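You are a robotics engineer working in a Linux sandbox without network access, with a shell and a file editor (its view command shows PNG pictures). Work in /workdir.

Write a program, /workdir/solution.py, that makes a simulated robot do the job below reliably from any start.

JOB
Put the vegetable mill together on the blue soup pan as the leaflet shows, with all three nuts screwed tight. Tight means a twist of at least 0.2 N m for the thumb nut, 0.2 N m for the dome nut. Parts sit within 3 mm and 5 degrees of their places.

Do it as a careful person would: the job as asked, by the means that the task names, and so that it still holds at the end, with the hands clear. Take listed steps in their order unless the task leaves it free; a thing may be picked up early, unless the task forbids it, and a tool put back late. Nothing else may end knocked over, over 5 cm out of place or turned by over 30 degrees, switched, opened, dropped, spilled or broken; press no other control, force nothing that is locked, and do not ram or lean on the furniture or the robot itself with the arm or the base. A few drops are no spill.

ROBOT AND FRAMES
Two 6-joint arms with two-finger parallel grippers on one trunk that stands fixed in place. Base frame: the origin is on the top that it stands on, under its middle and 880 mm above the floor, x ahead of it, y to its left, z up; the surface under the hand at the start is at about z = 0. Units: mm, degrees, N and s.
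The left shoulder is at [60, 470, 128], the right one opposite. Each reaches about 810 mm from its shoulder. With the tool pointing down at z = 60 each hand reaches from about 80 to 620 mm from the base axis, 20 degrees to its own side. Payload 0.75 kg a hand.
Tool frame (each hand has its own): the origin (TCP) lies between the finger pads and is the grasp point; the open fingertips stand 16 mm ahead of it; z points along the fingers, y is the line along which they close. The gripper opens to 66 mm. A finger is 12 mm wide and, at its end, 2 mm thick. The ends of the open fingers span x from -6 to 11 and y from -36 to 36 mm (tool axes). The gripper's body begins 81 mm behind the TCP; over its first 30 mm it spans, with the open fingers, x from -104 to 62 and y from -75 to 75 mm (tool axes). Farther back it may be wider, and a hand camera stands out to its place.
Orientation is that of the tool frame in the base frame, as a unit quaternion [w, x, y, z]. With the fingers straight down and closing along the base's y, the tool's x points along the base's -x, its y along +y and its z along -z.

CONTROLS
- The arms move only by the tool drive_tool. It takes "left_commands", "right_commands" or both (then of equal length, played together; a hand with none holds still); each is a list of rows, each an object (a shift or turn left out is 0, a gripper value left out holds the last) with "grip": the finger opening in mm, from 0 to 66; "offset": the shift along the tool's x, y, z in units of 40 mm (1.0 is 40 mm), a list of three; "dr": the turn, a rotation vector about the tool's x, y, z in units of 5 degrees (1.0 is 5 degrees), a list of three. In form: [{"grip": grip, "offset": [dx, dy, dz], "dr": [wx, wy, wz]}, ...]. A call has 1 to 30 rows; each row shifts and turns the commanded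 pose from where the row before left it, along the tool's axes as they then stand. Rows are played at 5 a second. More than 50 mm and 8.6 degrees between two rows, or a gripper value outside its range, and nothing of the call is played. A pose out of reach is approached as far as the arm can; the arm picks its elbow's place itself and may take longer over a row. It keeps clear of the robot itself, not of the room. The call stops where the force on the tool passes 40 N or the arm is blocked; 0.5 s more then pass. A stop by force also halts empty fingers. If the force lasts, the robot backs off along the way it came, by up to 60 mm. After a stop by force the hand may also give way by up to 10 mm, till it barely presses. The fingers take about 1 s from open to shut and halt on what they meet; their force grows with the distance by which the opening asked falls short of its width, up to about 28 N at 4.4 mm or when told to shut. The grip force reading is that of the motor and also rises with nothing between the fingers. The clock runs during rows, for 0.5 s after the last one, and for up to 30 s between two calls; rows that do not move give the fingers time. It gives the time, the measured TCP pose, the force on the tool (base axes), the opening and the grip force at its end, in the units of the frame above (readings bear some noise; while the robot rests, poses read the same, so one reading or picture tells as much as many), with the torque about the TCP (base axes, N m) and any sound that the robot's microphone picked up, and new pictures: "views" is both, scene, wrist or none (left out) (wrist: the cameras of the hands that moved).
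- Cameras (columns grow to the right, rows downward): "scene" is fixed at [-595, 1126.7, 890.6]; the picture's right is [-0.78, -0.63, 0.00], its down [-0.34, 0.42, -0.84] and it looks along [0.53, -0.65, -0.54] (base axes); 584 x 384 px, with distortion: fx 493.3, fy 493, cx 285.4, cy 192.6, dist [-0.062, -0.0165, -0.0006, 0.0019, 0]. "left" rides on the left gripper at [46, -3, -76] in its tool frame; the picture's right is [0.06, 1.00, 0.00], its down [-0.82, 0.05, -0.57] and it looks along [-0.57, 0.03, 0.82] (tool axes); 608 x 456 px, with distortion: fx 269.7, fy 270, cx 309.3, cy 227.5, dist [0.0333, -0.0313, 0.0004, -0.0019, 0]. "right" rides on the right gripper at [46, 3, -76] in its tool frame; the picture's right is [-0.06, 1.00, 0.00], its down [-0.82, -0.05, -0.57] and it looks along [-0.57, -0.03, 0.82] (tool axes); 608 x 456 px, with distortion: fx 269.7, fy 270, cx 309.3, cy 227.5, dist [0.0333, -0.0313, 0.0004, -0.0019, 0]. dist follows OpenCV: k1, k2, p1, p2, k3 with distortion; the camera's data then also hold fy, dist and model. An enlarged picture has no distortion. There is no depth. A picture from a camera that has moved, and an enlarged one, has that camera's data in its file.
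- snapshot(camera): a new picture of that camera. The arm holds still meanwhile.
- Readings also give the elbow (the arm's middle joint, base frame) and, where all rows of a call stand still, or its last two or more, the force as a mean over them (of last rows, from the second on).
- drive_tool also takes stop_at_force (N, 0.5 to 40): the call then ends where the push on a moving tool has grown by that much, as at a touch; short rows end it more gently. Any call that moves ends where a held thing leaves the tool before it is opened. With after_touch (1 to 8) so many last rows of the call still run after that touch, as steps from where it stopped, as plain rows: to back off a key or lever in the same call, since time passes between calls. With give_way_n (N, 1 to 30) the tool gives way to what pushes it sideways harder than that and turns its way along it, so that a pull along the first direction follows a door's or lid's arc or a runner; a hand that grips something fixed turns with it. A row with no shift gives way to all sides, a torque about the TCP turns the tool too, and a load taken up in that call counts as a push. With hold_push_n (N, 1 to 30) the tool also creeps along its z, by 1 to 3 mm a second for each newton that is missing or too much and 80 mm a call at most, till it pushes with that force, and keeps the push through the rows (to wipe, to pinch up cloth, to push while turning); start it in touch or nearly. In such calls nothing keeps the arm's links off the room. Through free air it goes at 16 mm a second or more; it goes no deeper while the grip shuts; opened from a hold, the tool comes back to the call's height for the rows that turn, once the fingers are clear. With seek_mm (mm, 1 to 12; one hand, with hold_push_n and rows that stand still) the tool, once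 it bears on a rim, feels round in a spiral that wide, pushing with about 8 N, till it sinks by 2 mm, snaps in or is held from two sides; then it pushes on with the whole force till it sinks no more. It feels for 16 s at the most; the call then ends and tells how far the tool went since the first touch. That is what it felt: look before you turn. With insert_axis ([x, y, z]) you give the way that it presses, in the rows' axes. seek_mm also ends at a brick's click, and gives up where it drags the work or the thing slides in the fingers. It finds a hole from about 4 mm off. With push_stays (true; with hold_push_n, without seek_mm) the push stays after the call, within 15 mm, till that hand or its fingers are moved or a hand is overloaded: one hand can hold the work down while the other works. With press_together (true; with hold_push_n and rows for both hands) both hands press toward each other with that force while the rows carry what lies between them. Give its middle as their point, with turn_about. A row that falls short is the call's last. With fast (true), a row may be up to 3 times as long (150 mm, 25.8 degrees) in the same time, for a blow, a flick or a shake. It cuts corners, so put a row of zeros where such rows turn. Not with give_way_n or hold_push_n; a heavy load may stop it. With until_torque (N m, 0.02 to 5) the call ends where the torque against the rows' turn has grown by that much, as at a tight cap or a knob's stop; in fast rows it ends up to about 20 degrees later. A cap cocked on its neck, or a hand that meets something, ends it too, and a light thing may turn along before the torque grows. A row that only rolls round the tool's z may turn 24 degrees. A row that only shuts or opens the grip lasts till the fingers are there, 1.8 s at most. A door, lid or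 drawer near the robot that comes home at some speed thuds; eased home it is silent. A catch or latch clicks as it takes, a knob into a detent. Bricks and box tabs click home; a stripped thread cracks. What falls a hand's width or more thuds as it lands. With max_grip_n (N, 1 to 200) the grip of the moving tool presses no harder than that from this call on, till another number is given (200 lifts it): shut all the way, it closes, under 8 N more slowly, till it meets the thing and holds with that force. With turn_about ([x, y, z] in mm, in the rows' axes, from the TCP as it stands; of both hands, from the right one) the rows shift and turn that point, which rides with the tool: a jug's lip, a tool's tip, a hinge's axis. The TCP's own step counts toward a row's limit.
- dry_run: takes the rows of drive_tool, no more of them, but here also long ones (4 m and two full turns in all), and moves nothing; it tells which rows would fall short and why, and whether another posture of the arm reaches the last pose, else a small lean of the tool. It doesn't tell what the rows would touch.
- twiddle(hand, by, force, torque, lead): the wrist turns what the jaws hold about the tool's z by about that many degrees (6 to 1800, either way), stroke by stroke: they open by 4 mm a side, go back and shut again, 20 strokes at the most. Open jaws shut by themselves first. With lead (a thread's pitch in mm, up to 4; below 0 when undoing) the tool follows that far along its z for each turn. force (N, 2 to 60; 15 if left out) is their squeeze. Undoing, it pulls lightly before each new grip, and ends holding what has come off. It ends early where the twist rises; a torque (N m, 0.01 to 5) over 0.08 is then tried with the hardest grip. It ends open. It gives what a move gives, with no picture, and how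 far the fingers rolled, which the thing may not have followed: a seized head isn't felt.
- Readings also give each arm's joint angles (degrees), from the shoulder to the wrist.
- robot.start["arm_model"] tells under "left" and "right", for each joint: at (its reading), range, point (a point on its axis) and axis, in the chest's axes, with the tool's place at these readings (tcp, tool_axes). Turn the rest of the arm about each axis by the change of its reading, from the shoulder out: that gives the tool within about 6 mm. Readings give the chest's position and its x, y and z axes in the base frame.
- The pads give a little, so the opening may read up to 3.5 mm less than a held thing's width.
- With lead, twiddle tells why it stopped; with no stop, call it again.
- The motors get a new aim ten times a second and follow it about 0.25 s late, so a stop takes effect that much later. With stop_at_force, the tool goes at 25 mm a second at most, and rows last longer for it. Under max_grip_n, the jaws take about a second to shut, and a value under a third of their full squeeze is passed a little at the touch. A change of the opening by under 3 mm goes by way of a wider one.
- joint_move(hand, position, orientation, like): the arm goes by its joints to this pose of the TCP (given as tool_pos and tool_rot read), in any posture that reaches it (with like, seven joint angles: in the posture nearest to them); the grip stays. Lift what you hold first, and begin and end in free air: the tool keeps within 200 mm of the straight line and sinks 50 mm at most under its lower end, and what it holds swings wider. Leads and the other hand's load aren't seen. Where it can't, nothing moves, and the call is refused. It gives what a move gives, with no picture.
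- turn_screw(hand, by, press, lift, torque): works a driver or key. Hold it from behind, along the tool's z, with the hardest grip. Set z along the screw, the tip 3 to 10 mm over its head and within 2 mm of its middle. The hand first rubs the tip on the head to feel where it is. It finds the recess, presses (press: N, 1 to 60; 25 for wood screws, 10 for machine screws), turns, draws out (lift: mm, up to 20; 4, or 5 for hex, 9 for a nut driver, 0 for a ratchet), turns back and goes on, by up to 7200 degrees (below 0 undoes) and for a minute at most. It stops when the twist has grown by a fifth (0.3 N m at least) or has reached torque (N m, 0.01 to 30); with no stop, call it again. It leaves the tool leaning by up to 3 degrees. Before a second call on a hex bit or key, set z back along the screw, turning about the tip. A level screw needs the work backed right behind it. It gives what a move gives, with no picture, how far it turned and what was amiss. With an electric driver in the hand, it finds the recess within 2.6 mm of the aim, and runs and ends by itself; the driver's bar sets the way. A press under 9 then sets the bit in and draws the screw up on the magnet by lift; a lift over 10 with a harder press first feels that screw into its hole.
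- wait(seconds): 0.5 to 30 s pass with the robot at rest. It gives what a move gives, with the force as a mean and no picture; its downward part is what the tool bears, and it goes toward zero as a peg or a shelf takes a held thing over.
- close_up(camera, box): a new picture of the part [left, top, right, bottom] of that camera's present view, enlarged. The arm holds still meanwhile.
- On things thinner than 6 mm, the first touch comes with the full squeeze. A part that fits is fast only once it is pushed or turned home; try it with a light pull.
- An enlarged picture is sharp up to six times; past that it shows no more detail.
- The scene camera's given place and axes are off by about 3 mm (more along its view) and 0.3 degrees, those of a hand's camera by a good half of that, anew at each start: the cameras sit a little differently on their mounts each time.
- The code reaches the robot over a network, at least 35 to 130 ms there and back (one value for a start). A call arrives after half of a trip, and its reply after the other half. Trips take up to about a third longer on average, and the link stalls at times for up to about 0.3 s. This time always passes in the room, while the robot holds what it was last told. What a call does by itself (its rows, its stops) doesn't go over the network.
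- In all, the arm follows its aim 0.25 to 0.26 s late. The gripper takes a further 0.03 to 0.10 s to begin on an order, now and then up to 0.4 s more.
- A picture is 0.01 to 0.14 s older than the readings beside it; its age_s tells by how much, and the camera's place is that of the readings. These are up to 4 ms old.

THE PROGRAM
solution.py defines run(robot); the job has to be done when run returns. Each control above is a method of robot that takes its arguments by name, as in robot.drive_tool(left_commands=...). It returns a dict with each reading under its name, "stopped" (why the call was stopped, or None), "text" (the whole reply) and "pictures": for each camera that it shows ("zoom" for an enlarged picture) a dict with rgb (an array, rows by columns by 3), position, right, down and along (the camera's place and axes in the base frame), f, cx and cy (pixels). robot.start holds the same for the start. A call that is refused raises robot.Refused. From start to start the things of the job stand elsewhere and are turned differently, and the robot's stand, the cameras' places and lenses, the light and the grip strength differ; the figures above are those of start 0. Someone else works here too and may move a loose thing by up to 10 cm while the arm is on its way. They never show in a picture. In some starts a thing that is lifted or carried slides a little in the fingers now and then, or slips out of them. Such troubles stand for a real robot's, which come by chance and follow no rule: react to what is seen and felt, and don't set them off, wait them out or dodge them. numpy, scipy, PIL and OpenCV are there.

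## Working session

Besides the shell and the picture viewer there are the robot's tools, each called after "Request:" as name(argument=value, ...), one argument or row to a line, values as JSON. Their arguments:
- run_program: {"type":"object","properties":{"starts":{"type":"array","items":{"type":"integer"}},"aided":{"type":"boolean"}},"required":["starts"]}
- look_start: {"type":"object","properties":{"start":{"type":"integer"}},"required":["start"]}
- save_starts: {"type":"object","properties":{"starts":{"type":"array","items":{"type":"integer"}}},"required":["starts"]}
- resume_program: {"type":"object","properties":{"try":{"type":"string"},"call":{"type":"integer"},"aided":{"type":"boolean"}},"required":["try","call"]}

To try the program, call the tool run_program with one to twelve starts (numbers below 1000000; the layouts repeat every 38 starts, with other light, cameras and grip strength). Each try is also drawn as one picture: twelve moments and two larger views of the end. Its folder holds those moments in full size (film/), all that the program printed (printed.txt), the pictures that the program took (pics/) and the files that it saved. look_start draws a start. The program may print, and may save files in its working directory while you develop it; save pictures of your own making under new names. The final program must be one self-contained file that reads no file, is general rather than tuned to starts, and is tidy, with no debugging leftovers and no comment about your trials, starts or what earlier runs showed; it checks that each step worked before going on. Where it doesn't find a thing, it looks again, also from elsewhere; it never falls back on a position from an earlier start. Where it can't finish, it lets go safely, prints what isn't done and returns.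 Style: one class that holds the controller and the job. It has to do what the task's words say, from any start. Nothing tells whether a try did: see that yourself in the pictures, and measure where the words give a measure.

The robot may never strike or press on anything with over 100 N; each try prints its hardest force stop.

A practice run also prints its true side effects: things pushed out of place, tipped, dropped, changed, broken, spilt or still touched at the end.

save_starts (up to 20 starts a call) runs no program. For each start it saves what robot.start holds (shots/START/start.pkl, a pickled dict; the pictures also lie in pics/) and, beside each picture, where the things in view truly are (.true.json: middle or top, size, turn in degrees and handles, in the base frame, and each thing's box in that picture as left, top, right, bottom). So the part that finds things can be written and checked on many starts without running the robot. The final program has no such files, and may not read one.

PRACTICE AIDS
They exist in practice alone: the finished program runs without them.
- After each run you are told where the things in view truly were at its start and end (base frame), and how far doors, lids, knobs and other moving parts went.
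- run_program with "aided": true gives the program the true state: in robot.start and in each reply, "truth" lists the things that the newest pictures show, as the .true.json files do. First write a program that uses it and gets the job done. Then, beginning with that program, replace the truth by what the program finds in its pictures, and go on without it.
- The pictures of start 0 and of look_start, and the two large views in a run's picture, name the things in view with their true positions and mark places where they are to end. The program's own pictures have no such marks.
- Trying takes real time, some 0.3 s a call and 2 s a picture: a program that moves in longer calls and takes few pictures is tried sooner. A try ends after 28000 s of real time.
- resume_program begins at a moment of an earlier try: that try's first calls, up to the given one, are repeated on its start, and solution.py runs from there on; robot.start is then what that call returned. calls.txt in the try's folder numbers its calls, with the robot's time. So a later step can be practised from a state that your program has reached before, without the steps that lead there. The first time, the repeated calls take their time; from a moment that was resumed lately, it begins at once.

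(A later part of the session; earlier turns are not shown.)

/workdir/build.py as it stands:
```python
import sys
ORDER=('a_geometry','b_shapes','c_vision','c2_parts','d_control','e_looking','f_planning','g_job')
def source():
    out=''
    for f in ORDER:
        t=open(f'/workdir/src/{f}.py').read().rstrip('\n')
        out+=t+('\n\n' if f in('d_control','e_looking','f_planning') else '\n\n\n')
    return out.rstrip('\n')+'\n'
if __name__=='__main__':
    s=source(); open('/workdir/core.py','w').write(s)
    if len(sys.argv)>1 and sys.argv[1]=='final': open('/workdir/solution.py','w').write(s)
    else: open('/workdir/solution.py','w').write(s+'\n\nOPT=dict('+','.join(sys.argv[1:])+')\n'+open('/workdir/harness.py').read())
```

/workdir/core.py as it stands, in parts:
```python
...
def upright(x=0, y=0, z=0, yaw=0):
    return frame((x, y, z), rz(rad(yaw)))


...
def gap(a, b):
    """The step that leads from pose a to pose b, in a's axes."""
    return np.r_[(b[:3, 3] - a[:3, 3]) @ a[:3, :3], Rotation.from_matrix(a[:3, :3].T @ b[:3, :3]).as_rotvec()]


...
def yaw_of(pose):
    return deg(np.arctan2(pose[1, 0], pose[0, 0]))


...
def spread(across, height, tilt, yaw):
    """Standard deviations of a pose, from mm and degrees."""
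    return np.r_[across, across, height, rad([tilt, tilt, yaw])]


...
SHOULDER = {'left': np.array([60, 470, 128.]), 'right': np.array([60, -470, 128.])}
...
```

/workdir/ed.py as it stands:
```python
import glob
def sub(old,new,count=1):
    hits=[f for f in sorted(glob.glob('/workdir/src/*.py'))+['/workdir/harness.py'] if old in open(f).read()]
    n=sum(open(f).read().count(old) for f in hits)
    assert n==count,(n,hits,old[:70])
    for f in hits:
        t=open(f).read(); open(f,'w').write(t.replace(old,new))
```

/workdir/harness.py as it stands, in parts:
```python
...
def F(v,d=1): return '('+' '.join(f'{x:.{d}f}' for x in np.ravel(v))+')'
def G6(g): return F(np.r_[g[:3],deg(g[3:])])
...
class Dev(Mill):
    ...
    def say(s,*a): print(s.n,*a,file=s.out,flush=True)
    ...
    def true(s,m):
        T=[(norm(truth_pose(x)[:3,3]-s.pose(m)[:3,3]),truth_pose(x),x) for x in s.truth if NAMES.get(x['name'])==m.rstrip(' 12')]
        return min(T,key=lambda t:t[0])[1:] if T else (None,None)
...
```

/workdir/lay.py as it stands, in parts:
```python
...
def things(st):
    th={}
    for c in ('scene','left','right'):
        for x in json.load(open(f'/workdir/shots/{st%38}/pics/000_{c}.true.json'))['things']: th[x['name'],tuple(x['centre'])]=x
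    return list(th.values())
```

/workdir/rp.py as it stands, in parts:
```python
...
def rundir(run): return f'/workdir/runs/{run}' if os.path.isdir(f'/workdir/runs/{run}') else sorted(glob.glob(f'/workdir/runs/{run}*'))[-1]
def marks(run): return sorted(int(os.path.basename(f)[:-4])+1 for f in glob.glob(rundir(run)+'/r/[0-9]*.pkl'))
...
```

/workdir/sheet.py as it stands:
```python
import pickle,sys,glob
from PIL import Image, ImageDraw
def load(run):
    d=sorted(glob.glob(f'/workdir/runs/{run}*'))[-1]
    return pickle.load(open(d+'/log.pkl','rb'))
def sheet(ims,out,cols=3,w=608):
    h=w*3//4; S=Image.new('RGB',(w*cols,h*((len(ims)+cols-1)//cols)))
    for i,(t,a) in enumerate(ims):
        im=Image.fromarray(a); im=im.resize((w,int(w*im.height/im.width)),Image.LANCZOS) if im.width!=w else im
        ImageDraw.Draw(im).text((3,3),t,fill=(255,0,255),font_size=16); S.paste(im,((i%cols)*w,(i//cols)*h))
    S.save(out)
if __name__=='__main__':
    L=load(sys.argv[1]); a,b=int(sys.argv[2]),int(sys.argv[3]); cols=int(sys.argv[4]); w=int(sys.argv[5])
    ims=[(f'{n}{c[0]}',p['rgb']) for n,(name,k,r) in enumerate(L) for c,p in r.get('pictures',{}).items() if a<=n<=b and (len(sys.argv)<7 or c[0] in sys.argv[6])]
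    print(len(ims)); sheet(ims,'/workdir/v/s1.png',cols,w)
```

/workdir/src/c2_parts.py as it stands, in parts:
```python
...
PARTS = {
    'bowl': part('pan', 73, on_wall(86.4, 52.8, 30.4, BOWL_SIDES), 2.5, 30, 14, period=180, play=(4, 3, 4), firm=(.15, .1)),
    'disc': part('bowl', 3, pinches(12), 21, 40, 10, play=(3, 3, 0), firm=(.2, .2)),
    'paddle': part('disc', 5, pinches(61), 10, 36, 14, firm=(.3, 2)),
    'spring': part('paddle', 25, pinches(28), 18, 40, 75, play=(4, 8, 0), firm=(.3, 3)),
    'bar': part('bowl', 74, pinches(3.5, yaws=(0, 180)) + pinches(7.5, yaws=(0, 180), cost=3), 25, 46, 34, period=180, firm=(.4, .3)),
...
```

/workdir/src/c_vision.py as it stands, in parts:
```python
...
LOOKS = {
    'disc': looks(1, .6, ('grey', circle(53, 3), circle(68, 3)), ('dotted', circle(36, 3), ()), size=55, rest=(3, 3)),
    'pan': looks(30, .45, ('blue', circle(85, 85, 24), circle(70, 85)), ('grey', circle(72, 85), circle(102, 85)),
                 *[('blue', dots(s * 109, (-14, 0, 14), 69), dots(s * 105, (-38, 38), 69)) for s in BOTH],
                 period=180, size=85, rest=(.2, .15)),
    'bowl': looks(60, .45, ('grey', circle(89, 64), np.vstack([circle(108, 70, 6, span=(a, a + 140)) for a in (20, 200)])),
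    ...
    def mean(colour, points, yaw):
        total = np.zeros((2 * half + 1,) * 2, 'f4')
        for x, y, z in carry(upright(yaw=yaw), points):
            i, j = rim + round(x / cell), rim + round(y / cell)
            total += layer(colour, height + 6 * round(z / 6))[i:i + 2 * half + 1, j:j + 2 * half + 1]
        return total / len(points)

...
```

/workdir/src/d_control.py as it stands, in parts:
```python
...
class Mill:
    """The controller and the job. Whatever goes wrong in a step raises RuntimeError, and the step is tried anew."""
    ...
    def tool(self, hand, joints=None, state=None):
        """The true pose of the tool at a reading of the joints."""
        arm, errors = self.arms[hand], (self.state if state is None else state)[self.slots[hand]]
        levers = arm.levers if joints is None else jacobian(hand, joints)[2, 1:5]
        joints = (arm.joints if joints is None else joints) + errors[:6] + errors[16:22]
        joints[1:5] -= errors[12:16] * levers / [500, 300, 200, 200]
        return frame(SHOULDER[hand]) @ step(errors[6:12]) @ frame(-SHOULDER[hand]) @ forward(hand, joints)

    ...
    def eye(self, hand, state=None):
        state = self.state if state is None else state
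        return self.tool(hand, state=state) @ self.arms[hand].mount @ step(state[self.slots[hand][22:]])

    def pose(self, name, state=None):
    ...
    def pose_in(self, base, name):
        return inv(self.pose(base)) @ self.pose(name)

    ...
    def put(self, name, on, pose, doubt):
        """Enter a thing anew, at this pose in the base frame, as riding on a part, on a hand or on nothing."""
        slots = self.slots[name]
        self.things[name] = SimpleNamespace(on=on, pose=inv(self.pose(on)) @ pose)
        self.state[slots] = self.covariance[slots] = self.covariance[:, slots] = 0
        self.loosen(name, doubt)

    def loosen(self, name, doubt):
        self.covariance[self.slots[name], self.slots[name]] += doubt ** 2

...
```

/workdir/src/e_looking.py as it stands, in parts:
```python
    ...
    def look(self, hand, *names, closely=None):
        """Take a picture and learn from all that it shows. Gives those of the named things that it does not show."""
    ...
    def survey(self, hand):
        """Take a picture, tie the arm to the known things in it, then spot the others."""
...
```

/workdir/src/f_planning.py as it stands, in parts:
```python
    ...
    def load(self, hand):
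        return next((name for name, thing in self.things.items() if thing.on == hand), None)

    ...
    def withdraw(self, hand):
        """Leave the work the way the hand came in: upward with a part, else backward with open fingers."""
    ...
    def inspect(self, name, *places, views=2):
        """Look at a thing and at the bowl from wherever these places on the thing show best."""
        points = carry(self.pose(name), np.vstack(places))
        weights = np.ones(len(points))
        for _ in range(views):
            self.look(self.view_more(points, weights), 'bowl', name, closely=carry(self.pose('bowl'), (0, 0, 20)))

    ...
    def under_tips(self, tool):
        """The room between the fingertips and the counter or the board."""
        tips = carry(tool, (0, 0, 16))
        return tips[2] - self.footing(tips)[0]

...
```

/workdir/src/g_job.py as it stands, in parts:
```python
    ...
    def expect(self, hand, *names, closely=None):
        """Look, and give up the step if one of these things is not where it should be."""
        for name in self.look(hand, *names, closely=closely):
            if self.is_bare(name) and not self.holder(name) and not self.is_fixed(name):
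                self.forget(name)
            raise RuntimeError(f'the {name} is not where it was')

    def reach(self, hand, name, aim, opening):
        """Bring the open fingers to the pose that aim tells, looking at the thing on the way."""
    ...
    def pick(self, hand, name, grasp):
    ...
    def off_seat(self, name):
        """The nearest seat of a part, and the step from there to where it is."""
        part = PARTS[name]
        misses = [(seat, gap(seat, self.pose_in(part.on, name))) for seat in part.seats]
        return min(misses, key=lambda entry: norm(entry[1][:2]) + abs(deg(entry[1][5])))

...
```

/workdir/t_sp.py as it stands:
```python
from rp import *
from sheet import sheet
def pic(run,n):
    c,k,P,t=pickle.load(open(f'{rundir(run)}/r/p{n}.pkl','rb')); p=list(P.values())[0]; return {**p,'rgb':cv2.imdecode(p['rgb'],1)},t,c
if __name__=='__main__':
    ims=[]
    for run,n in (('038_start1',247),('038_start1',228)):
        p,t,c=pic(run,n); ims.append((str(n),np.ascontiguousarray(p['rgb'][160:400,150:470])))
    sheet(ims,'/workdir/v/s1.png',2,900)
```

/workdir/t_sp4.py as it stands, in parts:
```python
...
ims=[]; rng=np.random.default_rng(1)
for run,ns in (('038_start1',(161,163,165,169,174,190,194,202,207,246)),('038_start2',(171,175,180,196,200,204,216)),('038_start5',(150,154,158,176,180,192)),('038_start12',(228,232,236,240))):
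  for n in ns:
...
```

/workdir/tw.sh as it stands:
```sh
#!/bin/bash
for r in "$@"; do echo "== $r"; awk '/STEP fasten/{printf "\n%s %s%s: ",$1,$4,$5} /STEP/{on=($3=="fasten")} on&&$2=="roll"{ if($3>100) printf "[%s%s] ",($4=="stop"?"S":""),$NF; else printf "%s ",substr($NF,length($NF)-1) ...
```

```bash
cd /workdir; cat > t_cen.py <<'E'
from t_sp import *
from t_rel import Q
R=[]; V=[]
for run in ('038_start1','038_start2','037_start0','036_start0'):
    try: L=[n for n in marks(run) if (j:=load(run,n).job)[0]=='look' and j[1][1:]==('bowl','pan') and j[2]['closely'] is not None]
    except Exception as e: print(run,e); continue
    for i in range(0,len(L)-2,3):
        def reset(m):
            m.truth=pic(run,L[i])[1]; seat,g=m.off_seat('bowl'); kids={k:m.pose_in('bowl',k) for k,t in m.things.items() if t.on=='bowl'}
            m.put('bowl','pan',m.pose('pan')@seat@upright(*g[:2],0,deg(g[5])),spread(2,.15,.1,2))
        m=load(run,L[i],Q); reset(m); out=[]
        P,B=m.true('pan')[0],m.true('bowl')[0]; true=(B-P)[:2,3]
        def err(m): return (m.pose('bowl')-m.pose('pan'))[:2,3]-true
        for n in L[i:i+3]:
            o=load(run,n,Q); m.robot=o.robot; o2=o.job; m.arms[o2[1][0]].opening=o.arms[o2[1][0]].opening
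            m.look(*o2[1],**o2[2]); reset(o); o.again(); u=(o.eye(o2[1][0])-o.pose('pan'))[:2,3]; d=norm(u); u/=d; e=err(o)
            out.append('[az%.0f d%.0f h%.0f r%.1f t%.1f]'%(deg(np.arctan2(u[1],u[0])),d,o.eye(o2[1][0])[2,3],e@u,e@[-u[1],u[0]])); V.append((e@u,e@[-u[1],u[0]]))
        R.append(err(m)); print(run,L[i],'true',F(true),'err',F(err(m)),*out)
print('rms',np.sqrt(np.mean(np.square(R),0)),'views mean',np.mean(V,0),'sd',np.std(V,0))
E
time python3 t_cen.py
```

```text
038_start1 974 true (2.7 0.2) err (-0.8 0.4) [az147 d202 h319 r1.0 t-0.5] [az-138 d230 h328 r0.1 t0.2] [az50 d166 h305 r-0.7 t1.3]
038_start1 1009 true (-1.3 0.5) err (0.1 0.2) [az139 d199 h336 r0.3 t-0.5] [az-117 d257 h307 r-1.0 t0.7] [az47 d174 h380 r-0.7 t0.4]
038_start1 1042 true (-0.3 -0.5) err (-0.5 1.5) [az160 d218 h317 r0.2 t-1.4] [az-132 d284 h351 r-1.0 t-1.5] [az41 d169 h359 r0.2 t2.0]
038_start1 1068 true (-0.3 -0.5) err (-0.3 1.1) [az143 d201 h362 r0.8 t-1.2] [az-108 d242 h319 r-1.8 t0.4] [az75 d270 h330 r-0.1 t1.4]
038_start1 1098 true (-0.3 -0.5) err (-0.8 0.5) [az164 d208 h332 r0.5 t-0.2] [az46 d179 h306 r-0.6 t0.6] [az-126 d217 h336 r0.3 t-1.3]
038_start1 1131 true (-0.3 0.5) err (-1.1 0.8) [az-165 d205 h366 r1.0 t-0.6] [az113 d304 h317 r1.0 t0.2] [az-94 d329 h316 r-1.6 t-0.2]
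038_start1 1162 true (-0.3 -0.5) err (-0.9 1.5) [az104 d198 h331 r0.8 t1.2] [az-125 d224 h310 r-0.9 t-1.1] [az-88 d376 h310 r-2.3 t-1.7]
038_start1 1196 true (-0.2 1.7) err (-0.4 2.1) [az128 d271 h328 r-0.6 t-0.9] [az-126 d194 h331 r-0.4 t0.1] [az-92 d352 h335 r-2.7 t-0.4]
038_start2 841 true (-0.3 -0.5) err (-0.9 -0.1) [az-164 d238 h345 r0.1 t0.0] [az40 d171 h317 r-1.6 t0.4] [az-104 d210 h314 r-0.3 t-0.5]
038_start2 877 true (-0.5 1.8) err (-0.9 -0.7) [az-143 d218 h309 r-0.2 t0.7] [az89 d289 h321 r-1.9 t0.9] [az-45 d133 h323 r-1.3 t-1.9]
038_start2 906 true (-0.5 0.8) err (-0.2 -0.2) [az107 d240 h368 r-0.8 t-0.2] [az-124 d255 h321 r-0.7 t0.2] [az49 d175 h343 r-0.8 t0.2]
037_start0 943 true (-0.4 -1.7) err (0.3 0.6) [az85 d211 h378 r-0.3 t-0.0] [az-128 d290 h343 r-0.8 t-0.6] [az-95 d243 h322 r-1.1 t0.7]
037_start0 977 true (1.5 1.0) err (-0.1 0.0) [az177 d216 h348 r-0.3 t-0.2] [az77 d262 h320 r-1.1 t0.3] [az-100 d396 h338 r-1.2 t-0.9]
rms [0.65317864 0.96086973] views mean [-0.53291437 -0.1038681 ] sd [0.90108275 0.87909907]
real	0m27.632s
user	0m26.894s
sys	0m0.546s
```

```bash
cd /workdir; python3 - <<'E'
from ed import sub
sub("self.loosen(name, spread(1.5, .3, .3, 1.5))","self.loosen(name, spread(1.5, 0, 0, 1.5))")
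sub("""        for _ in range(5):
            self.inspect('pan',""","""        for tolerance in np.arange(1.4, 2.3, .2):
            self.inspect('pan',""")
sub("if norm(miss[:2]) < 1.4 and abs(deg(miss[5])) < 2:","if norm(miss[:2]) < tolerance and abs(deg(miss[5])) < 1.5 * tolerance:")
E
python3 build.py bad=14; python3 - <<'E'
import sys; sys.path.insert(0,'/workdir')
from rp import *
for run in ('038_start12','038_start5'):
    ms=[n for n in marks(run) if n<50]; m=None
    for n in ms:
        o=load(run,n)
        if o.job[0]!='survey': continue
        if m is None: m=o; m.lost={}; m.hints={}; m.nuts={}
        m.robot=o.robot; m.n=o.n; m.survey(o.job[1][0])
E
```

```text
11   survey 6 l disc:24 bowl:13 bar:0 padd:25 *nut1:113
11   survey 7 l cran:0
11   survey 8 l dome:25
11   survey 9 l spri:0
11   survey 10 l *nut1:0
11   survey 11 l nut2:18
11      cmp nut 1 est-true (23.3 11.4 5.4)  tilt 0.2/0 true (175 -134 0) 106.0
16   survey 14 l disc:11 *bowl:90 bar:0 boar:41 padd:19
16   survey 15 l cran:19
16   survey 16 l spri:9
16      cmp bowl est-true (6.6 6.4 0.0) yaw 1 tilt 0.2/0 true (383 370 0) -171.0
22   survey 19 l bowl:82 pan:31 bar:0 boar:22 padd:31
22   survey 20 l cran:0
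22   survey 21 l dome:24
22   survey 22 l spri:17
30   survey 27 r *disc:120 *bar:110 *boar:77 padd:20 *cran:96 *dome:104 *spri:116 leaf:40
30   survey 28 r *cran:0
30   survey 29 r *dome:0
30   survey 30 r *spri:0
30      cmp disc est-true (1.1 -6.3 1.2)  tilt 0.7/0 true (288 -80 9) 90.0
30      cmp bar est-true (1.5 -5.9 2.3) yaw 0 tilt 1.8/0 true (360 -183 21) 0.0
30      cmp board est-true (-4.1 -5.9 -0.0) yaw 0 tilt 0.1/0 true (360 -138 0) -90.0
30      cmp crank est-true (1.9 -7.1 -0.3) yaw 1 tilt 1.3/0 true (300 -238 9) -180.0
30      cmp dome est-true (2.7 -6.5 0.1)  tilt 0.0/0 true (336 -238 9) 90.0
30      cmp spring est-true (3.5 -6.0 -1.0)  tilt 0.6/0 true (475 -238 9) 90.0
33   survey 33 r disc:86 bar:81 boar:84 cran:63 dome:61 spri:52 *padd:101 leaf:0
33      cmp paddle est-true (7.0 0.6 -0.2) yaw -2 tilt 1.4/0 true (432 -80 12) 90.0
37   survey 37 l bowl:83 leaf:0
42   survey 41 l disc:32 bowl:81 boar:94 cran:69 nut1:81 *pan:96 *nut2:122 leaf:0
42   survey 42 l *nut2:0
42      cmp pan est-true (8.9 -0.7 0.0) yaw -0 tilt 0.1/0 true (360 120 0) -90.0
42      cmp nut 2 est-true (7.8 1.8 -0.0)  tilt 0.1/0 true (60 -77 0) 101.0
47   survey 47 r disc:83 bar:83 boar:84 padd:75 cran:68 dome:67 spri:56 nut1:73 nut2:66 *leaf:73
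11   survey 6 l *disc:114 *pan:95 bowl:14 bar:0 *boar:76 padd:18 *nut1:124 leaf:0
11   survey 7 l cran:41
11   survey 8 l dome:20
11   survey 9 l spri:4
11   survey 10 l *nut1:0
11   survey 11 l nut2:0
11      cmp disc est-true (-2.8 -3.3 -4.3)  tilt 1.6/0 true (238 20 9) 90.0
11      cmp pan est-true (-10.5 1.4 0.0) yaw 2 tilt 0.1/0 true (313 242 0) -177.0
11      cmp board est-true (-2.6 0.7 -0.0) yaw 2 tilt 0.1/0 true (310 -38 0) -90.0
11      cmp nut 1 est-true (2.5 -0.2 0.0)  tilt 0.2/0 true (287 -135 9) 11.0
18   survey 14 l *bowl:104 bar:0 padd:17 leaf:0
18   survey 15 l cran:0
18   survey 16 l dome:15
18   survey 17 l spri:0
18   survey 18 l nut2:0
18      cmp bowl est-true (-2.9 -1.4 -0.0) yaw 2 tilt 0.6/0 true (303 481 0) 173.0
25   survey 21 r disc:106 boar:54 nut1:73 bar:72 *padd:105 *cran:100 *spri:109 *nut2:120 *leaf:83
25   survey 22 r *cran:0
25   survey 23 r dome:21
25   survey 24 r *spri:0
25   survey 25 r *nut2:0
25      cmp paddle est-true (-2.6 2.5 -0.9) yaw 2 tilt 0.3/0 true (382 20 12) 90.0
25      cmp crank est-true (0.6 -5.9 0.2) yaw 2 tilt 0.5/0 true (25 -204 0) 66.0
25      cmp spring est-true (1.3 4.1 -0.0)  tilt 0.4/0 true (425 -138 9) 90.0
25      cmp nut 2 est-true (0.9 2.8 -0.0)  tilt 0.1/0 true (385 -137 9) 110.0
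25      cmp leaflet est-true (3.3 -1.2 -0.1)  tilt 0.4/0 true (198 -411 0) -85.0
29   survey 28 r disc:83 pan:76 boar:50 padd:78 leaf:80 cran:64 nut1:77 bar:41 *dome:108
29   survey 29 r *dome:0
29      cmp dome est-true (-1.0 -1.1 0.0)  tilt 0.4/0 true (53 -88 0) 55.0
33   survey 33 l pan:83 bowl:80
37   survey 37 r disc:92 pan:69 boar:63 padd:71 cran:71 dome:61 spri:54 nut1:76 nut2:75 *bar:97
37      cmp bar est-true (1.5 4.1 -0.6) yaw 1 tilt 2.6/0 true (310 -83 21) 0.0
```

Request:
run_program(
  starts=[50,43],
  aided=true,
)

```text
start 50: the program ran to its end; ended at 266 s after 197 calls; force stops 0; side effects: none; picture: runs/041_start50/film.png
truly, at the start (base frame, mm): enamel soup pan middle [360.0, 120.0, 43.0], turned -90.0 degrees; mill bowl middle [376.0, 413.0, 47.0], turned -171.0 degrees; sieve disc middle [288.0, -80.0, 18.0], turned 90.0 degrees; mill paddle middle [432.0, -80.0, 62.0], turned 90.0 degrees; mill spring middle [475.0, -238.0, 29.0], turned 90.0 degrees; cross bar middle [360.0, -183.0, 25.0], turned 0.0 degrees; mill crank middle [267.0, -238.0, 34.0], turned -180.0 degrees; thumb nut middle [175.0, -134.0, 8.0], turned 106.0 degrees; thumb nut middle [60.0, -77.0, 8.0], turned 101.0 degrees; dome nut middle [336.0, -238.0, 19.0], turned 90.0 degrees; mill parts board middle [360.0, -138.0, 13.0], turned -90.0 degrees; switch middle [552.0, -332.0, 22.0], turned to -7.0 degrees (shut -7.0, open 7.0); vegetable mill leaflet middle [367.0, -498.0, 133.0], turned -95.0 degrees; lid middle [669.0, -320.0, 120.0], turned to -0.0 degrees (shut 0.0, open 88.0); switch middle [614.0, 142.0, 20.0], turned to -7.0 degrees (shut -7.0, open 7.0); reamer middle [670.0, -60.0, 171.0], turned to 0.0 degrees (shut 0.0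, open 90.0)
truly, at the end (base frame, mm): enamel soup pan middle [339.0, 157.0, 43.0], turned -87.0 degrees; mill bowl middle [295.0, 157.0, 120.0], turned -90.0 degrees; sieve disc middle [339.0, 156.0, 85.0], turned 113.0 degrees; mill paddle middle [339.0, 155.0, 131.0], turned 106.0 degrees; mill spring middle [475.0, -238.0, 29.0], turned 90.0 degrees; cross bar middle [360.0, -183.0, 25.0], turned 0.0 degrees; mill crank middle [267.0, -238.0, 34.0], turned -180.0 degrees; thumb nut middle [175.0, -134.0, 8.0], turned 106.0 degrees; thumb nut middle [60.0, -77.0, 8.0], turned 101.0 degrees; dome nut middle [336.0, -238.0, 19.0], turned 90.0 degrees; vegetable mill leaflet middle [367.0, -498.0, 133.0], turned -95.0 degrees; lever middle [412.0, 720.0, 189.0], turned to 0.1 degrees (shut 0.0, open 85.0)
truly, parts that move: switch turns from -7 (shut) to 7 (open) degrees: -7 at the start, -7 to -7 on the way, -7 at the end; lid turns from 0 (shut) to 88 (open) degrees: -0 at the start, -0 to -0 on the way, -0 at the end; switch turns from -7 (shut) to 7 (open) degrees: -7 at the start, -7 to -7 on the way, -7 at the end; reamer turns from 0 (shut) to 90 (open) degrees: 0 at the start, 0 to 0 on the way, 0 at the end; switch turns from -7 (shut) to 7 (open) degrees: -7 at the start, -7 to -7 on the way, -7 at the end; arm turns from 80 (shut) to 0 (open) degrees: 79.9 at the start, 79.9 to 79.9 on the way, 79.9 at the end; lever turns from 0 (shut) to 85 (open) degrees: 0.1 at the start, 0.1 to 0.1 on the way, 0.1 at the end; second upper bench drawer from the left slides from 0 (shut) to 405 (open) mm: 0 at the start, 0 to 0 on the way, 0 at the end
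Setback: the spring has moved.
Setback: the spring has moved.
Setback: the spring has moved.
Setback: the spring has moved.
Setback: the spring has moved.
Setback: the spring has moved.
Setback: the spring has moved.
Setback: the spring has moved.
Not done: put the spring in place; put the bar in place; screw thumb nut 1 tight; screw thumb nut 2 tight; put the crank in place; screw the dome nut tight; turn the crank along the bar; centre the bowl.

start 43: the program ran to its end; ended at 272 s after 188 calls; force stops 0; side effects: none; picture: runs/041_start43/film.png
truly, at the start (base frame, mm): enamel soup pan middle [313.0, 242.0, 43.0], turned -177.0 degrees; mill bowl middle [308.0, 524.0, 47.0], turned 173.0 degrees; sieve disc middle [238.0, 20.0, 18.0], turned 90.0 degrees; mill paddle middle [382.0, 20.0, 62.0], turned 90.0 degrees; mill spring middle [425.0, -138.0, 29.0], turned 90.0 degrees; cross bar middle [310.0, -83.0, 25.0], turned 0.0 degrees; mill crank middle [39.0, -174.0, 25.0], turned 66.0 degrees; thumb nut middle [287.0, -135.0, 17.0], turned 11.0 degrees; thumb nut middle [385.0, -137.0, 17.0], turned 110.0 degrees; dome nut middle [53.0, -88.0, 10.0], turned 55.0 degrees; mill parts board middle [310.0, -38.0, 13.0], turned -90.0 degrees; switch middle [502.0, -232.0, 22.0], turned to -7.0 degrees (shut -7.0, open 7.0); vegetable mill leaflet middle [294.0, -403.0, 133.0], turned -85.0 degrees; lid middle [619.0, -220.0, 120.0], turned to -0.0 degrees (shut 0.0, open 88.0); reamer middle [620.0, 40.0, 171.0], turned to 0.0 degrees (shut 0.0, open 90.0); switch middle [564.0, 242.0, 20.0], turned to -7.0 degrees (shut -7.0, open 7.0)
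truly, at the end (base frame, mm): enamel soup pan middle [313.0, 242.0, 43.0], turned -177.0 degrees; mill bowl middle [313.0, 287.0, 120.0], turned -179.0 degrees; sieve disc middle [313.0, 243.0, 85.0], turned 118.0 degrees; mill paddle middle [313.0, 243.0, 131.0], turned -90.0 degrees; mill spring middle [425.0, -137.0, 29.0], turned 90.0 degrees; cross bar middle [310.0, -83.0, 25.0], turned 0.0 degrees; mill crank middle [39.0, -174.0, 25.0], turned 66.0 degrees; thumb nut middle [287.0, -135.0, 17.0], turned 12.0 degrees; thumb nut middle [385.0, -136.0, 17.0], turned 110.0 degrees; dome nut middle [53.0, -88.0, 10.0], turned 55.0 degrees; vegetable mill leaflet middle [294.0, -403.0, 133.0], turned -85.0 degrees
truly, parts that move: switch turns from -7 (shut) to 7 (open) degrees: -7 at the start, -7 to -7 on the way, -7 at the end; lid turns from 0 (shut) to 88 (open) degrees: -0 at the start, -0 to -0 on the way, -0 at the end; reamer turns from 0 (shut) to 90 (open) degrees: 0 at the start, 0 to 0 on the way, 0 at the end; switch turns from -7 (shut) to 7 (open) degrees: -7 at the start, -7 to -7 on the way, -7 at the end; switch turns from -7 (shut) to 7 (open) degrees: -7 at the start, -7 to -7 on the way, -7 at the end; arm turns from 80 (shut) to 0 (open) degrees: 79.9 at the start, 79.9 to 79.9 on the way, 79.9 at the end; lever turns from 0 (shut) to 85 (open) degrees: 0.1 at the start, 0.1 to 0.1 on the way, 0.1 at the end; sandwich press switch turns from -7 (shut) to 7 (open) degrees: -7 at the start, -7 to -7 on the way, -7 at the end
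Setback: the spring has moved.
Setback: the spring has moved.
Setback: the spring has moved.
Setback: the spring has moved.
Setback: the spring has moved.
Setback: the spring has moved.
Setback: the spring has moved.
Setback: the spring has moved.
Not done: put the spring in place; put the bar in place; screw thumb nut 1 tight; screw thumb nut 2 tight; put the crank in place; screw the dome nut tight; turn the crank along the bar; centre the bowl.
```

```bash
cd /workdir; for r in runs/041*; do echo $r; grep -h "STEP\|TROUBLE\|END\|^   [a-z]" $r/out.txt | cut -c1-170; done; ./tw.sh 041_start50 041_start43
```

```text
runs/041_start43
0 STEP get_bearings try 0 clock 0 cpu 0
48 STEP bring_pan_near try 0 clock 87 cpu 13
48 STEP install bowl try 0 clock 87 cpu 14
82 STEP install disc try 0 clock 125 cpu 16
119 STEP install paddle try 0 clock 161 cpu 19
155 STEP install spring try 0 clock 200 cpu 22
160 TROUBLE the spring has moved @ ['install', 'pick', 'pick', 'reach']
160 STEP install spring try 1 clock 215 cpu 25
163 TROUBLE the spring has moved @ ['install', 'pick', 'pick', 'reach']
163 STEP install spring try 2 clock 220 cpu 28
166 TROUBLE the spring has moved @ ['install', 'pick', 'pick', 'reach']
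166 STEP install spring try 3 clock 224 cpu 30
169 TROUBLE the spring has moved @ ['install', 'pick', 'pick', 'reach']
169 STEP install spring try 4 clock 228 cpu 32
172 TROUBLE the spring has moved @ ['install', 'pick', 'pick', 'reach']
172 STEP install spring try 5 clock 238 cpu 34
177 TROUBLE the spring has moved @ ['install', 'pick', 'pick', 'reach']
179 STEP install spring try 6 clock 246 cpu 37
182 TROUBLE the spring has moved @ ['install', 'pick', 'pick', 'reach']
182 STEP install spring try 7 clock 255 cpu 39
186 TROUBLE the spring has moved @ ['install', 'pick', 'pick', 'reach']
186 STEP leave try 0 clock 265 cpu 41
188 END clock 272 cpu 41 
   bowl (-0.6 -1.1 -0.0 0.1 0.0 -2.2) 
   disc (-0.0 -0.1 0.0 -0.2 -0.4 -0.1) 
   paddle (0.7 -0.8 -0.1 -0.6 0.0 -0.6)
runs/041_start50
0 STEP get_bearings try 0 clock 0 cpu 0
32 STEP bring_pan_near try 0 clock 48 cpu 9
52 STEP install bowl try 0 clock 72 cpu 10
88 STEP install disc try 0 clock 114 cpu 13
127 STEP install paddle try 0 clock 152 cpu 16
165 STEP install spring try 0 clock 190 cpu 18
169 TROUBLE the spring has moved @ ['install', 'pick', 'pick', 'reach']
169 STEP install spring try 1 clock 201 cpu 22
172 TROUBLE the spring has moved @ ['install', 'pick', 'pick', 'reach']
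172 STEP install spring try 2 clock 207 cpu 24
175 TROUBLE the spring has moved @ ['install', 'pick', 'pick', 'reach']
175 STEP install spring try 3 clock 216 cpu 27
179 TROUBLE the spring has moved @ ['install', 'pick', 'pick', 'reach']
179 STEP install spring try 4 clock 227 cpu 29
182 TROUBLE the spring has moved @ ['install', 'pick', 'pick', 'reach']
182 STEP install spring try 5 clock 237 cpu 31
185 TROUBLE the spring has moved @ ['install', 'pick', 'pick', 'reach']
185 STEP install spring try 6 clock 241 cpu 33
188 TROUBLE the spring has moved @ ['install', 'pick', 'pick', 'reach']
188 STEP install spring try 7 clock 251 cpu 35
193 TROUBLE the spring has moved @ ['install', 'pick', 'pick', 'reach']
195 STEP leave try 0 clock 259 cpu 38
197 END clock 266 cpu 38 
   bowl (-0.6 0.4 0.0 0.0 -0.0 2.1) 
   disc (-0.7 -0.8 0.1 0.3 -0.0 0.3) 
   paddle (0.2 0.3 -0.2 -0.0 -0.1 0.7)
== 041_start50

== 041_start43
```

```bash
cd /workdir; python3 - <<'E'
from ed import sub
sub('''        part, lever = PARTS[name], norm(grasp[:3, 3])
        self.reach(hand, name, lambda: self.pose(name) @ grasp, part.opening)
        if self.under_tips(self.pose(name) @ grasp) < 2:
            self.sink(hand, self.pose(name) @ grasp)
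''','''        """Take a part. A round one may turn out to have another yaw than was thought; gives the difference."""
        part, lever, yaw = PARTS[name], norm(grasp[:3, 3]), yaw_of(self.pose(name))

        def turn():
            return upright(yaw=(yaw_of(self.pose(name)) - yaw) * (len(LOOKS[name].yaws) == 1))

        def aim():
            return self.pose(name) @ inv(turn()) @ grasp

        self.reach(hand, name, aim, part.opening)
        if self.under_tips(aim()) < 2:
            self.sink(hand, aim())
''')
sub('''        self.withdraw(hand)
        self.expect(hand, name)

    def sink''','''        self.withdraw(hand)
        self.expect(hand, name)
        return turn()

    def sink''')
sub("                self.pick(hand, name, grasp)\n","                seat = seat @ self.pick(hand, name, grasp)\n")
sub("Mill.pick(s,hand,name,grasp); s.say('  INHAND',name,G6(gap(inv(grasp),s.pose_in(hand,name))))","t=Mill.pick(s,hand,name,grasp); s.say('  INHAND',name,G6(gap(inv(grasp)@t,s.pose_in(hand,name)))); return t")
E
cat > t_cmd.py <<'E'
from rp import *
def recs(run):
    f=open(rundir(run)+'/cmd.pkl','rb'); out=[]
    while True:
        try: out.append(pickle.load(f))
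        except EOFError: return out
if __name__=='__main__':
  for run in sys.argv[1:]:
    R=recs(run); print(run,len(R))
    for hand in SHOULDER:
        rows=[]
        for h,n,c0,j0,lag,path,load_,t0,j1,felt,t1 in R:
            if h!=hand or np.abs(path[-1]-c0).max()>rad(5) or len(path)>2: continue
            rows.append((n,deg(path[-1]-c0),deg(j1-j0),deg(lag),deg(c0-j0),deg(path[-1]-j1),load_))
        for r in rows[:45]: print(hand[0],r[0],'dc',F(r[1][:5],2),'dj',F(r[2][:5],2),'c-j',F(r[5][:5],2),r[6] or '')
E
python3 t_cmd.py 041_start43 | cut -c1-150
```

```text
041_start43 97
l 53 dc (-1.78 0.75 2.22 -0.80 -3.67) dj (-1.66 0.47 2.54 -0.62 -3.94) c-j (-0.61 -0.11 0.02 0.70 -0.48) 
l 55 dc (-0.81 0.45 0.21 -0.43 -0.62) dj (-1.00 0.47 0.18 -0.25 -0.49) c-j (-0.47 -0.15 0.15 0.56 -0.71) 
l 56 dc (0.46 0.00 0.00 -0.16 -0.14) dj (0.10 0.17 -0.03 -0.16 -0.03) c-j (-0.11 -0.32 0.18 0.56 -0.82) 
l 64 dc (0.61 0.81 3.35 -1.35 -4.17) dj (0.23 1.18 3.04 -1.11 -4.15) c-j (-0.43 0.46 0.51 -0.01 -1.14) bowl
l 66 dc (0.18 0.18 0.96 -0.58 -0.97) dj (0.08 0.37 1.02 -0.54 -1.18) c-j (-0.41 0.25 0.54 -0.01 -1.01) bowl
l 67 dc (0.04 -2.05 -1.00 0.00 0.72) dj (0.59 -0.41 0.05 -0.96 0.26) c-j (-0.96 -1.39 -0.52 0.94 -0.55) bowl
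l 68 dc (-0.82 2.06 -0.08 1.21 -0.48) dj (-1.13 0.15 0.02 1.34 -0.46) c-j (-0.65 0.52 -0.63 0.81 -0.58) bowl
l 69 dc (0.86 0.05 -0.10 -0.73 0.91) dj (0.08 0.30 -0.10 0.08 0.02) c-j (0.13 0.27 -0.62 -0.00 0.31) bowl
l 70 dc (0.41 0.28 1.51 -0.78 -0.98) dj (0.43 0.19 0.63 -0.78 -0.20) c-j (0.10 0.37 0.26 0.00 -0.47) bowl
l 71 dc (0.00 0.14 0.58 -0.28 -0.98) dj (0.13 0.12 0.74 -0.53 -0.86) c-j (-0.03 0.38 0.10 0.25 -0.59) bowl
l 72 dc (-0.29 0.24 0.45 -0.07 -0.86) dj (-0.16 0.20 0.39 -0.06 -0.81) c-j (-0.17 0.42 0.16 0.24 -0.64) bowl
l 73 dc (0.00 0.23 0.40 -0.22 -0.57) dj (0.26 0.06 0.55 -0.55 -0.48) c-j (-0.42 0.59 0.02 0.57 -0.73) bowl
l 74 dc (-0.21 0.30 0.28 0.36 -0.61) dj (-0.37 0.22 0.30 0.56 -0.82) c-j (-0.26 0.68 0.00 0.37 -0.53) bowl
l 75 dc (0.54 0.36 0.34 -1.08 -0.31) dj (0.46 0.41 0.24 -1.06 -0.32) c-j (-0.18 0.63 0.10 0.35 -0.51) bowl
l 76 dc (-0.46 0.05 0.00 0.55 0.00) dj (0.22 0.02 0.03 -0.34 0.10) c-j (-0.86 0.65 0.07 1.23 -0.61) bowl
l 85 dc (0.77 1.63 2.02 -0.40 -3.84) dj (0.69 2.02 1.61 -0.26 -3.71) c-j (0.21 0.75 0.04 -0.66 -0.12) 
l 87 dc (-0.34 1.08 0.64 -0.05 -1.72) dj (0.05 1.49 -0.08 -0.20 -1.18) c-j (-0.05 0.65 0.29 -0.62 -0.36) 
l 89 dc (-0.12 0.46 0.70 0.36 -1.16) dj (-0.00 0.84 -0.08 -0.02 -0.58) c-j (-0.14 0.60 0.48 -0.24 -0.48) 
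l 90 dc (-0.11 -2.23 0.28 0.24 -0.15) dj (-0.11 -0.54 0.93 0.26 -0.77) c-j (-0.13 -1.09 -0.17 -0.27 0.15) 
l 91 dc (0.00 2.01 -1.60 0.00 1.16) dj (0.01 0.14 -0.95 -0.08 1.16) c-j (-0.14 0.77 -0.82 -0.19 0.15) 
l 92 dc (0.00 0.00 1.28 0.06 -1.03) dj (-0.04 0.11 0.26 0.09 -0.72) c-j (-0.10 0.67 0.20 -0.22 -0.17) 
l 93 dc (0.00 -1.71 0.06 0.00 0.73) dj (0.06 0.05 0.03 -0.02 0.59) c-j (-0.16 -1.09 0.22 -0.20 -0.02) 
l 101 dc (-0.35 1.98 2.12 0.00 -3.42) dj (0.04 2.30 1.83 0.06 -3.21) c-j (-0.25 0.79 0.27 0.28 -0.12) disc
l 103 dc (-0.18 0.17 0.87 0.05 -1.16) dj (-0.13 0.40 0.63 0.01 -0.83) c-j (-0.27 0.78 0.23 0.39 -0.30) disc
l 104 dc (0.00 -2.07 0.04 0.05 -0.23) dj (0.01 -0.02 0.07 0.01 -0.41) c-j (-0.29 -1.27 0.21 0.43 -0.12) disc
l 105 dc (-0.05 -0.20 0.00 0.04 0.70) dj (-0.04 -0.29 0.09 0.03 0.45) c-j (-0.29 -1.18 0.12 0.44 0.13) disc
l 106 dc (0.00 1.85 -0.96 0.00 -0.79) dj (-0.05 0.03 -0.07 -0.02 -0.58) c-j (-0.25 0.64 -0.78 0.45 -0.09) disc
l 107 dc (0.00 0.32 1.07 0.00 -0.14) dj (-0.06 0.13 0.11 0.03 0.01) c-j (-0.19 0.83 0.18 0.43 -0.24) disc
l 108 dc (0.00 0.23 0.24 0.00 -0.41) dj (-0.01 0.28 0.31 0.03 -0.70) c-j (-0.18 0.78 0.12 0.39 0.05) disc
l 109 dc (0.22 0.26 0.21 0.00 -0.30) dj (0.11 0.28 0.14 -0.10 -0.21) c-j (-0.07 0.76 0.18 0.49 -0.03) disc
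l 110 dc (-0.24 0.18 0.31 0.08 -0.53) dj (0.00 0.31 0.11 0.02 -0.16) c-j (-0.31 0.63 0.39 0.55 -0.40) disc
l 111 dc (0.00 0.00 0.50 0.06 -0.82) dj (-0.17 0.05 0.50 0.34 -1.06) c-j (-0.14 0.58 0.38 0.27 -0.16) disc
l 112 dc (0.25 0.23 0.16 -0.57 -0.19) dj (0.14 -0.02 0.07 -0.25 -0.13) c-j (-0.03 0.83 0.47 -0.05 -0.23) disc
l 113 dc (0.00 -0.20 -0.24 0.01 0.44) dj (-0.00 0.01 0.01 0.00 -0.02) c-j (-0.03 0.62 0.22 -0.04 0.23) disc
l 124 dc (0.24 -2.03 3.74 -0.36 -2.99) dj (-0.07 0.72 2.99 0.13 -2.72) c-j (0.28 -1.65 0.24 -0.19 -0.29) 
l 126 dc (0.15 -0.66 -0.13 -0.28 -0.95) dj (0.14 0.10 -0.91 -0.41 -0.49) c-j (0.17 -1.83 -0.07 0.06 -0.14) 
l 127 dc (-0.26 -0.33 1.75 0.52 0.57) dj (-0.02 -0.34 1.39 0.53 0.36) c-j (-0.08 -1.83 0.29 0.04 0.07) 
l 128 dc (-0.08 0.00 -1.57 -0.62 -0.82) dj (-0.01 -0.08 -0.99 -0.51 -0.22) c-j (-0.15 -1.75 -0.29 -0.06 -0.52) 
l 129 dc (-0.08 1.86 1.35 0.48 -0.08) dj (-0.06 0.04 0.61 0.07 -0.31) c-j (-0.17 0.07 0.45 0.34 -0.29) 
l 137 dc (0.00 0.63 3.19 0.08 -3.84) dj (-0.02 0.57 3.14 -0.03 -3.63) c-j (-0.49 0.96 0.27 0.43 -0.42) paddle
l 139 dc (0.00 0.17 1.06 0.11 -1.34) dj (-0.03 0.31 1.06 -0.04 -1.33) c-j (-0.50 0.71 0.37 0.55 -0.39) paddle
l 140 dc (0.30 -1.98 0.00 0.14 0.00) dj (-0.07 0.01 0.14 0.43 -0.08) c-j (-0.13 -1.28 0.23 0.25 -0.31) paddle
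l 141 dc (0.12 -0.14 -0.96 -0.59 0.53) dj (0.02 -0.52 0.00 -0.51 -0.02) c-j (-0.03 -0.89 -0.73 0.17 0.24) paddle
l 142 dc (0.10 2.24 -0.14 0.51 0.12) dj (-0.01 0.57 -0.25 0.39 0.27) c-j (0.08 0.77 -0.61 0.28 0.09) paddle
l 143 dc (0.11 0.00 1.37 -0.48 -1.07) dj (0.16 0.17 0.38 -0.38 -0.52) c-j (0.02 0.61 0.37 0.19 -0.46) paddle
r 167 dc (0.11 1.76 -1.74 0.42 1.73) dj (-0.01 1.58 -1.54 0.46 1.40) c-j (-0.02 0.98 -0.78 0.18 0.42) 
r 178 dc (1.58 -1.02 -3.10 0.74 3.89) dj (1.12 -1.31 -1.77 0.41 2.70) c-j (0.28 -1.31 -1.16 0.01 0.69) 
```

```bash
cd /workdir; python3 - <<'E'
from ed import sub
sub('''        for _ in range(4):
            now = self.tool(hand)
            miss = now[:3, 3] - tool[:3, 3]
            if norm(miss[:2]) < within and abs(miss[2]) < 1.5 * within and deg(norm(gap(now, tool)[3:])) < .8 * within:
''','''        """The joints stick and slip, so each move ends a little off; try again, asking a little less each time."""
        for most in within * np.linspace(1, 2.2, 7):
            now = self.tool(hand)
            miss = now[:3, 3] - tool[:3, 3]
            if norm(miss[:2]) < most and abs(miss[2]) < min(2 * most, within + 1) and deg(norm(gap(now, tool)[3:])) < most:
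''')
E
python3 build.py bad=14 "ck='runs/041_start50/ck/165.pkl'"
```

```text
(no output)
```

Request:
resume_program(
  try="041_start50",
  call=165,
  aided=true,
)

```text
start 50: the program ran to its end; ended at 1221 s after 748 calls; force stops 0; side effects: none; picture: runs/042_start50/film.png
truly, at the start (base frame, mm): enamel soup pan middle [360.0, 120.0, 43.0], turned -90.0 degrees; mill bowl middle [376.0, 413.0, 47.0], turned -171.0 degrees; sieve disc middle [288.0, -80.0, 18.0], turned 90.0 degrees; mill paddle middle [432.0, -80.0, 62.0], turned 90.0 degrees; mill spring middle [475.0, -238.0, 29.0], turned 90.0 degrees; cross bar middle [360.0, -183.0, 25.0], turned 0.0 degrees; mill crank middle [267.0, -238.0, 34.0], turned -180.0 degrees; thumb nut middle [175.0, -134.0, 8.0], turned 106.0 degrees; thumb nut middle [60.0, -77.0, 8.0], turned 101.0 degrees; dome nut middle [336.0, -238.0, 19.0], turned 90.0 degrees; mill parts board middle [360.0, -138.0, 13.0], turned -90.0 degrees; switch middle [552.0, -332.0, 22.0], turned to -7.0 degrees (shut -7.0, open 7.0); vegetable mill leaflet middle [367.0, -498.0, 133.0], turned -95.0 degrees; lid middle [669.0, -320.0, 120.0], turned to -0.0 degrees (shut 0.0, open 88.0); switch middle [614.0, 142.0, 20.0], turned to -7.0 degrees (shut -7.0, open 7.0); reamer middle [670.0, -60.0, 171.0], turned to 0.0 degrees (shut 0.0, open 90.0)
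truly, at the end (base frame, mm): enamel soup pan middle [338.0, 156.0, 43.0], turned -87.0 degrees; mill bowl middle [295.0, 155.0, 120.0], turned -88.0 degrees; sieve disc middle [339.0, 156.0, 85.0], turned 118.0 degrees; mill paddle middle [339.0, 156.0, 131.0], turned -91.0 degrees; mill spring middle [339.0, 156.0, 126.0], turned 87.0 degrees; cross bar middle [339.0, 156.0, 151.0], turned 93.0 degrees; mill crank middle [342.0, 122.0, 182.0], turned -85.0 degrees; thumb nut middle [335.0, 265.0, 163.0], turned 94.0 degrees; thumb nut middle [344.0, 49.0, 163.0], turned 152.0 degrees; dome nut middle [339.0, 155.0, 180.0], turned -86.0 degrees; vegetable mill leaflet middle [367.0, -498.0, 133.0], turned -95.0 degrees; lever middle [412.0, 720.0, 189.0], turned to 0.1 degrees (shut 0.0, open 85.0)
truly, parts that move: switch turns from -7 (shut) to 7 (open) degrees: -7 at the start, -7 to -7 on the way, -7 at the end; lid turns from 0 (shut) to 88 (open) degrees: -0 at the start, -0 to -0 on the way, -0 at the end; switch turns from -7 (shut) to 7 (open) degrees: -7 at the start, -7 to -7 on the way, -7 at the end; reamer turns from 0 (shut) to 90 (open) degrees: 0 at the start, 0 to 0 on the way, 0 at the end; switch turns from -7 (shut) to 7 (open) degrees: -7 at the start, -7 to -7 on the way, -7 at the end; arm turns from 80 (shut) to 0 (open) degrees: 79.9 at the start, 79.9 to 79.9 on the way, 79.9 at the end; lever turns from 0 (shut) to 85 (open) degrees: 0.1 at the start, 0.1 to 0.1 on the way, 0.1 at the end; second upper bench drawer from the left slides from 0 (shut) to 405 (open) mm: 0 at the start, 0 to 0 on the way, 0 at the end
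```

```bash
cd /workdir; cat > sm.sh <<'E'
#!/bin/bash
for r in /workdir/runs/$1*; do echo "== $(basename $r)"; awk '$2=="STEP"{printf "%s%s:%s%s ",(NR>1&&t?"\n":""),$1,substr($3,1,7),($4=="try"?"":"-"$4); t=0} $2=="TROUBLE"{sub(/ @ \[/," @"); gsub(/[\x27,\]]/,""); printf "\n   %s",substr($0,1,175); t=1} $2=="END"{print "\n"$0} /Traceback|Error/{print}' $r/out.txt; done
E
chmod +x sm.sh; ./sm.sh 042; ./tw.sh 042_start50;  grep "^   [a-z]" runs/042_start50/out.txt
```

```text
== 042_start50
165:install-spring 259:install-bar 344:fasten-nut 445:fasten-nut 550:fit_cra 630:fasten-dome 822:align_c 855:centre_ 911:leave 
913 END clock 1221 cpu 66 
== 042_start50

344 nut1: [04] [04] [03] [02] [06] [02] [S-16] 18 24 30 21 20 09 13 26 29 35 40 39 
445 nut2: [04] [05] [05] [06] [05] [05] [S-13] 15 18 20 22 30 26 33 35 39 42 
630 dometry: [-02] 03 [07] [04] [-01] [04] [04] [02] [S-02] 06 12 16 32 34 20 17 20 22 20 20 22 23 28 44 47 
   bowl (-0.5 1.0 0.1 0.1 -0.0 0.0) 
   disc (-0.0 -1.2 0.0 0.3 -0.1 0.4) 
   paddle (-1.2 -0.8 -1.0 -0.1 1.3 -4.2) 
   spring (0.2 -0.2 0.0 -0.3 0.0 -4.5) 
   bar (-0.9 0.1 -0.7 -1.1 0.1 0.0) 
   nut 1 (0.1 0.2 -0.2 -0.2 -0.3 1.1) 
   nut 2 (-0.2 -0.1 -0.4 0.2 0.2 -0.8) 
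   crank (-0.9 -0.0 0.8 -0.2 -0.4 5.9) 
   dome (-0.1 -0.8 0.4 -0.6 -0.2 5.3)
```

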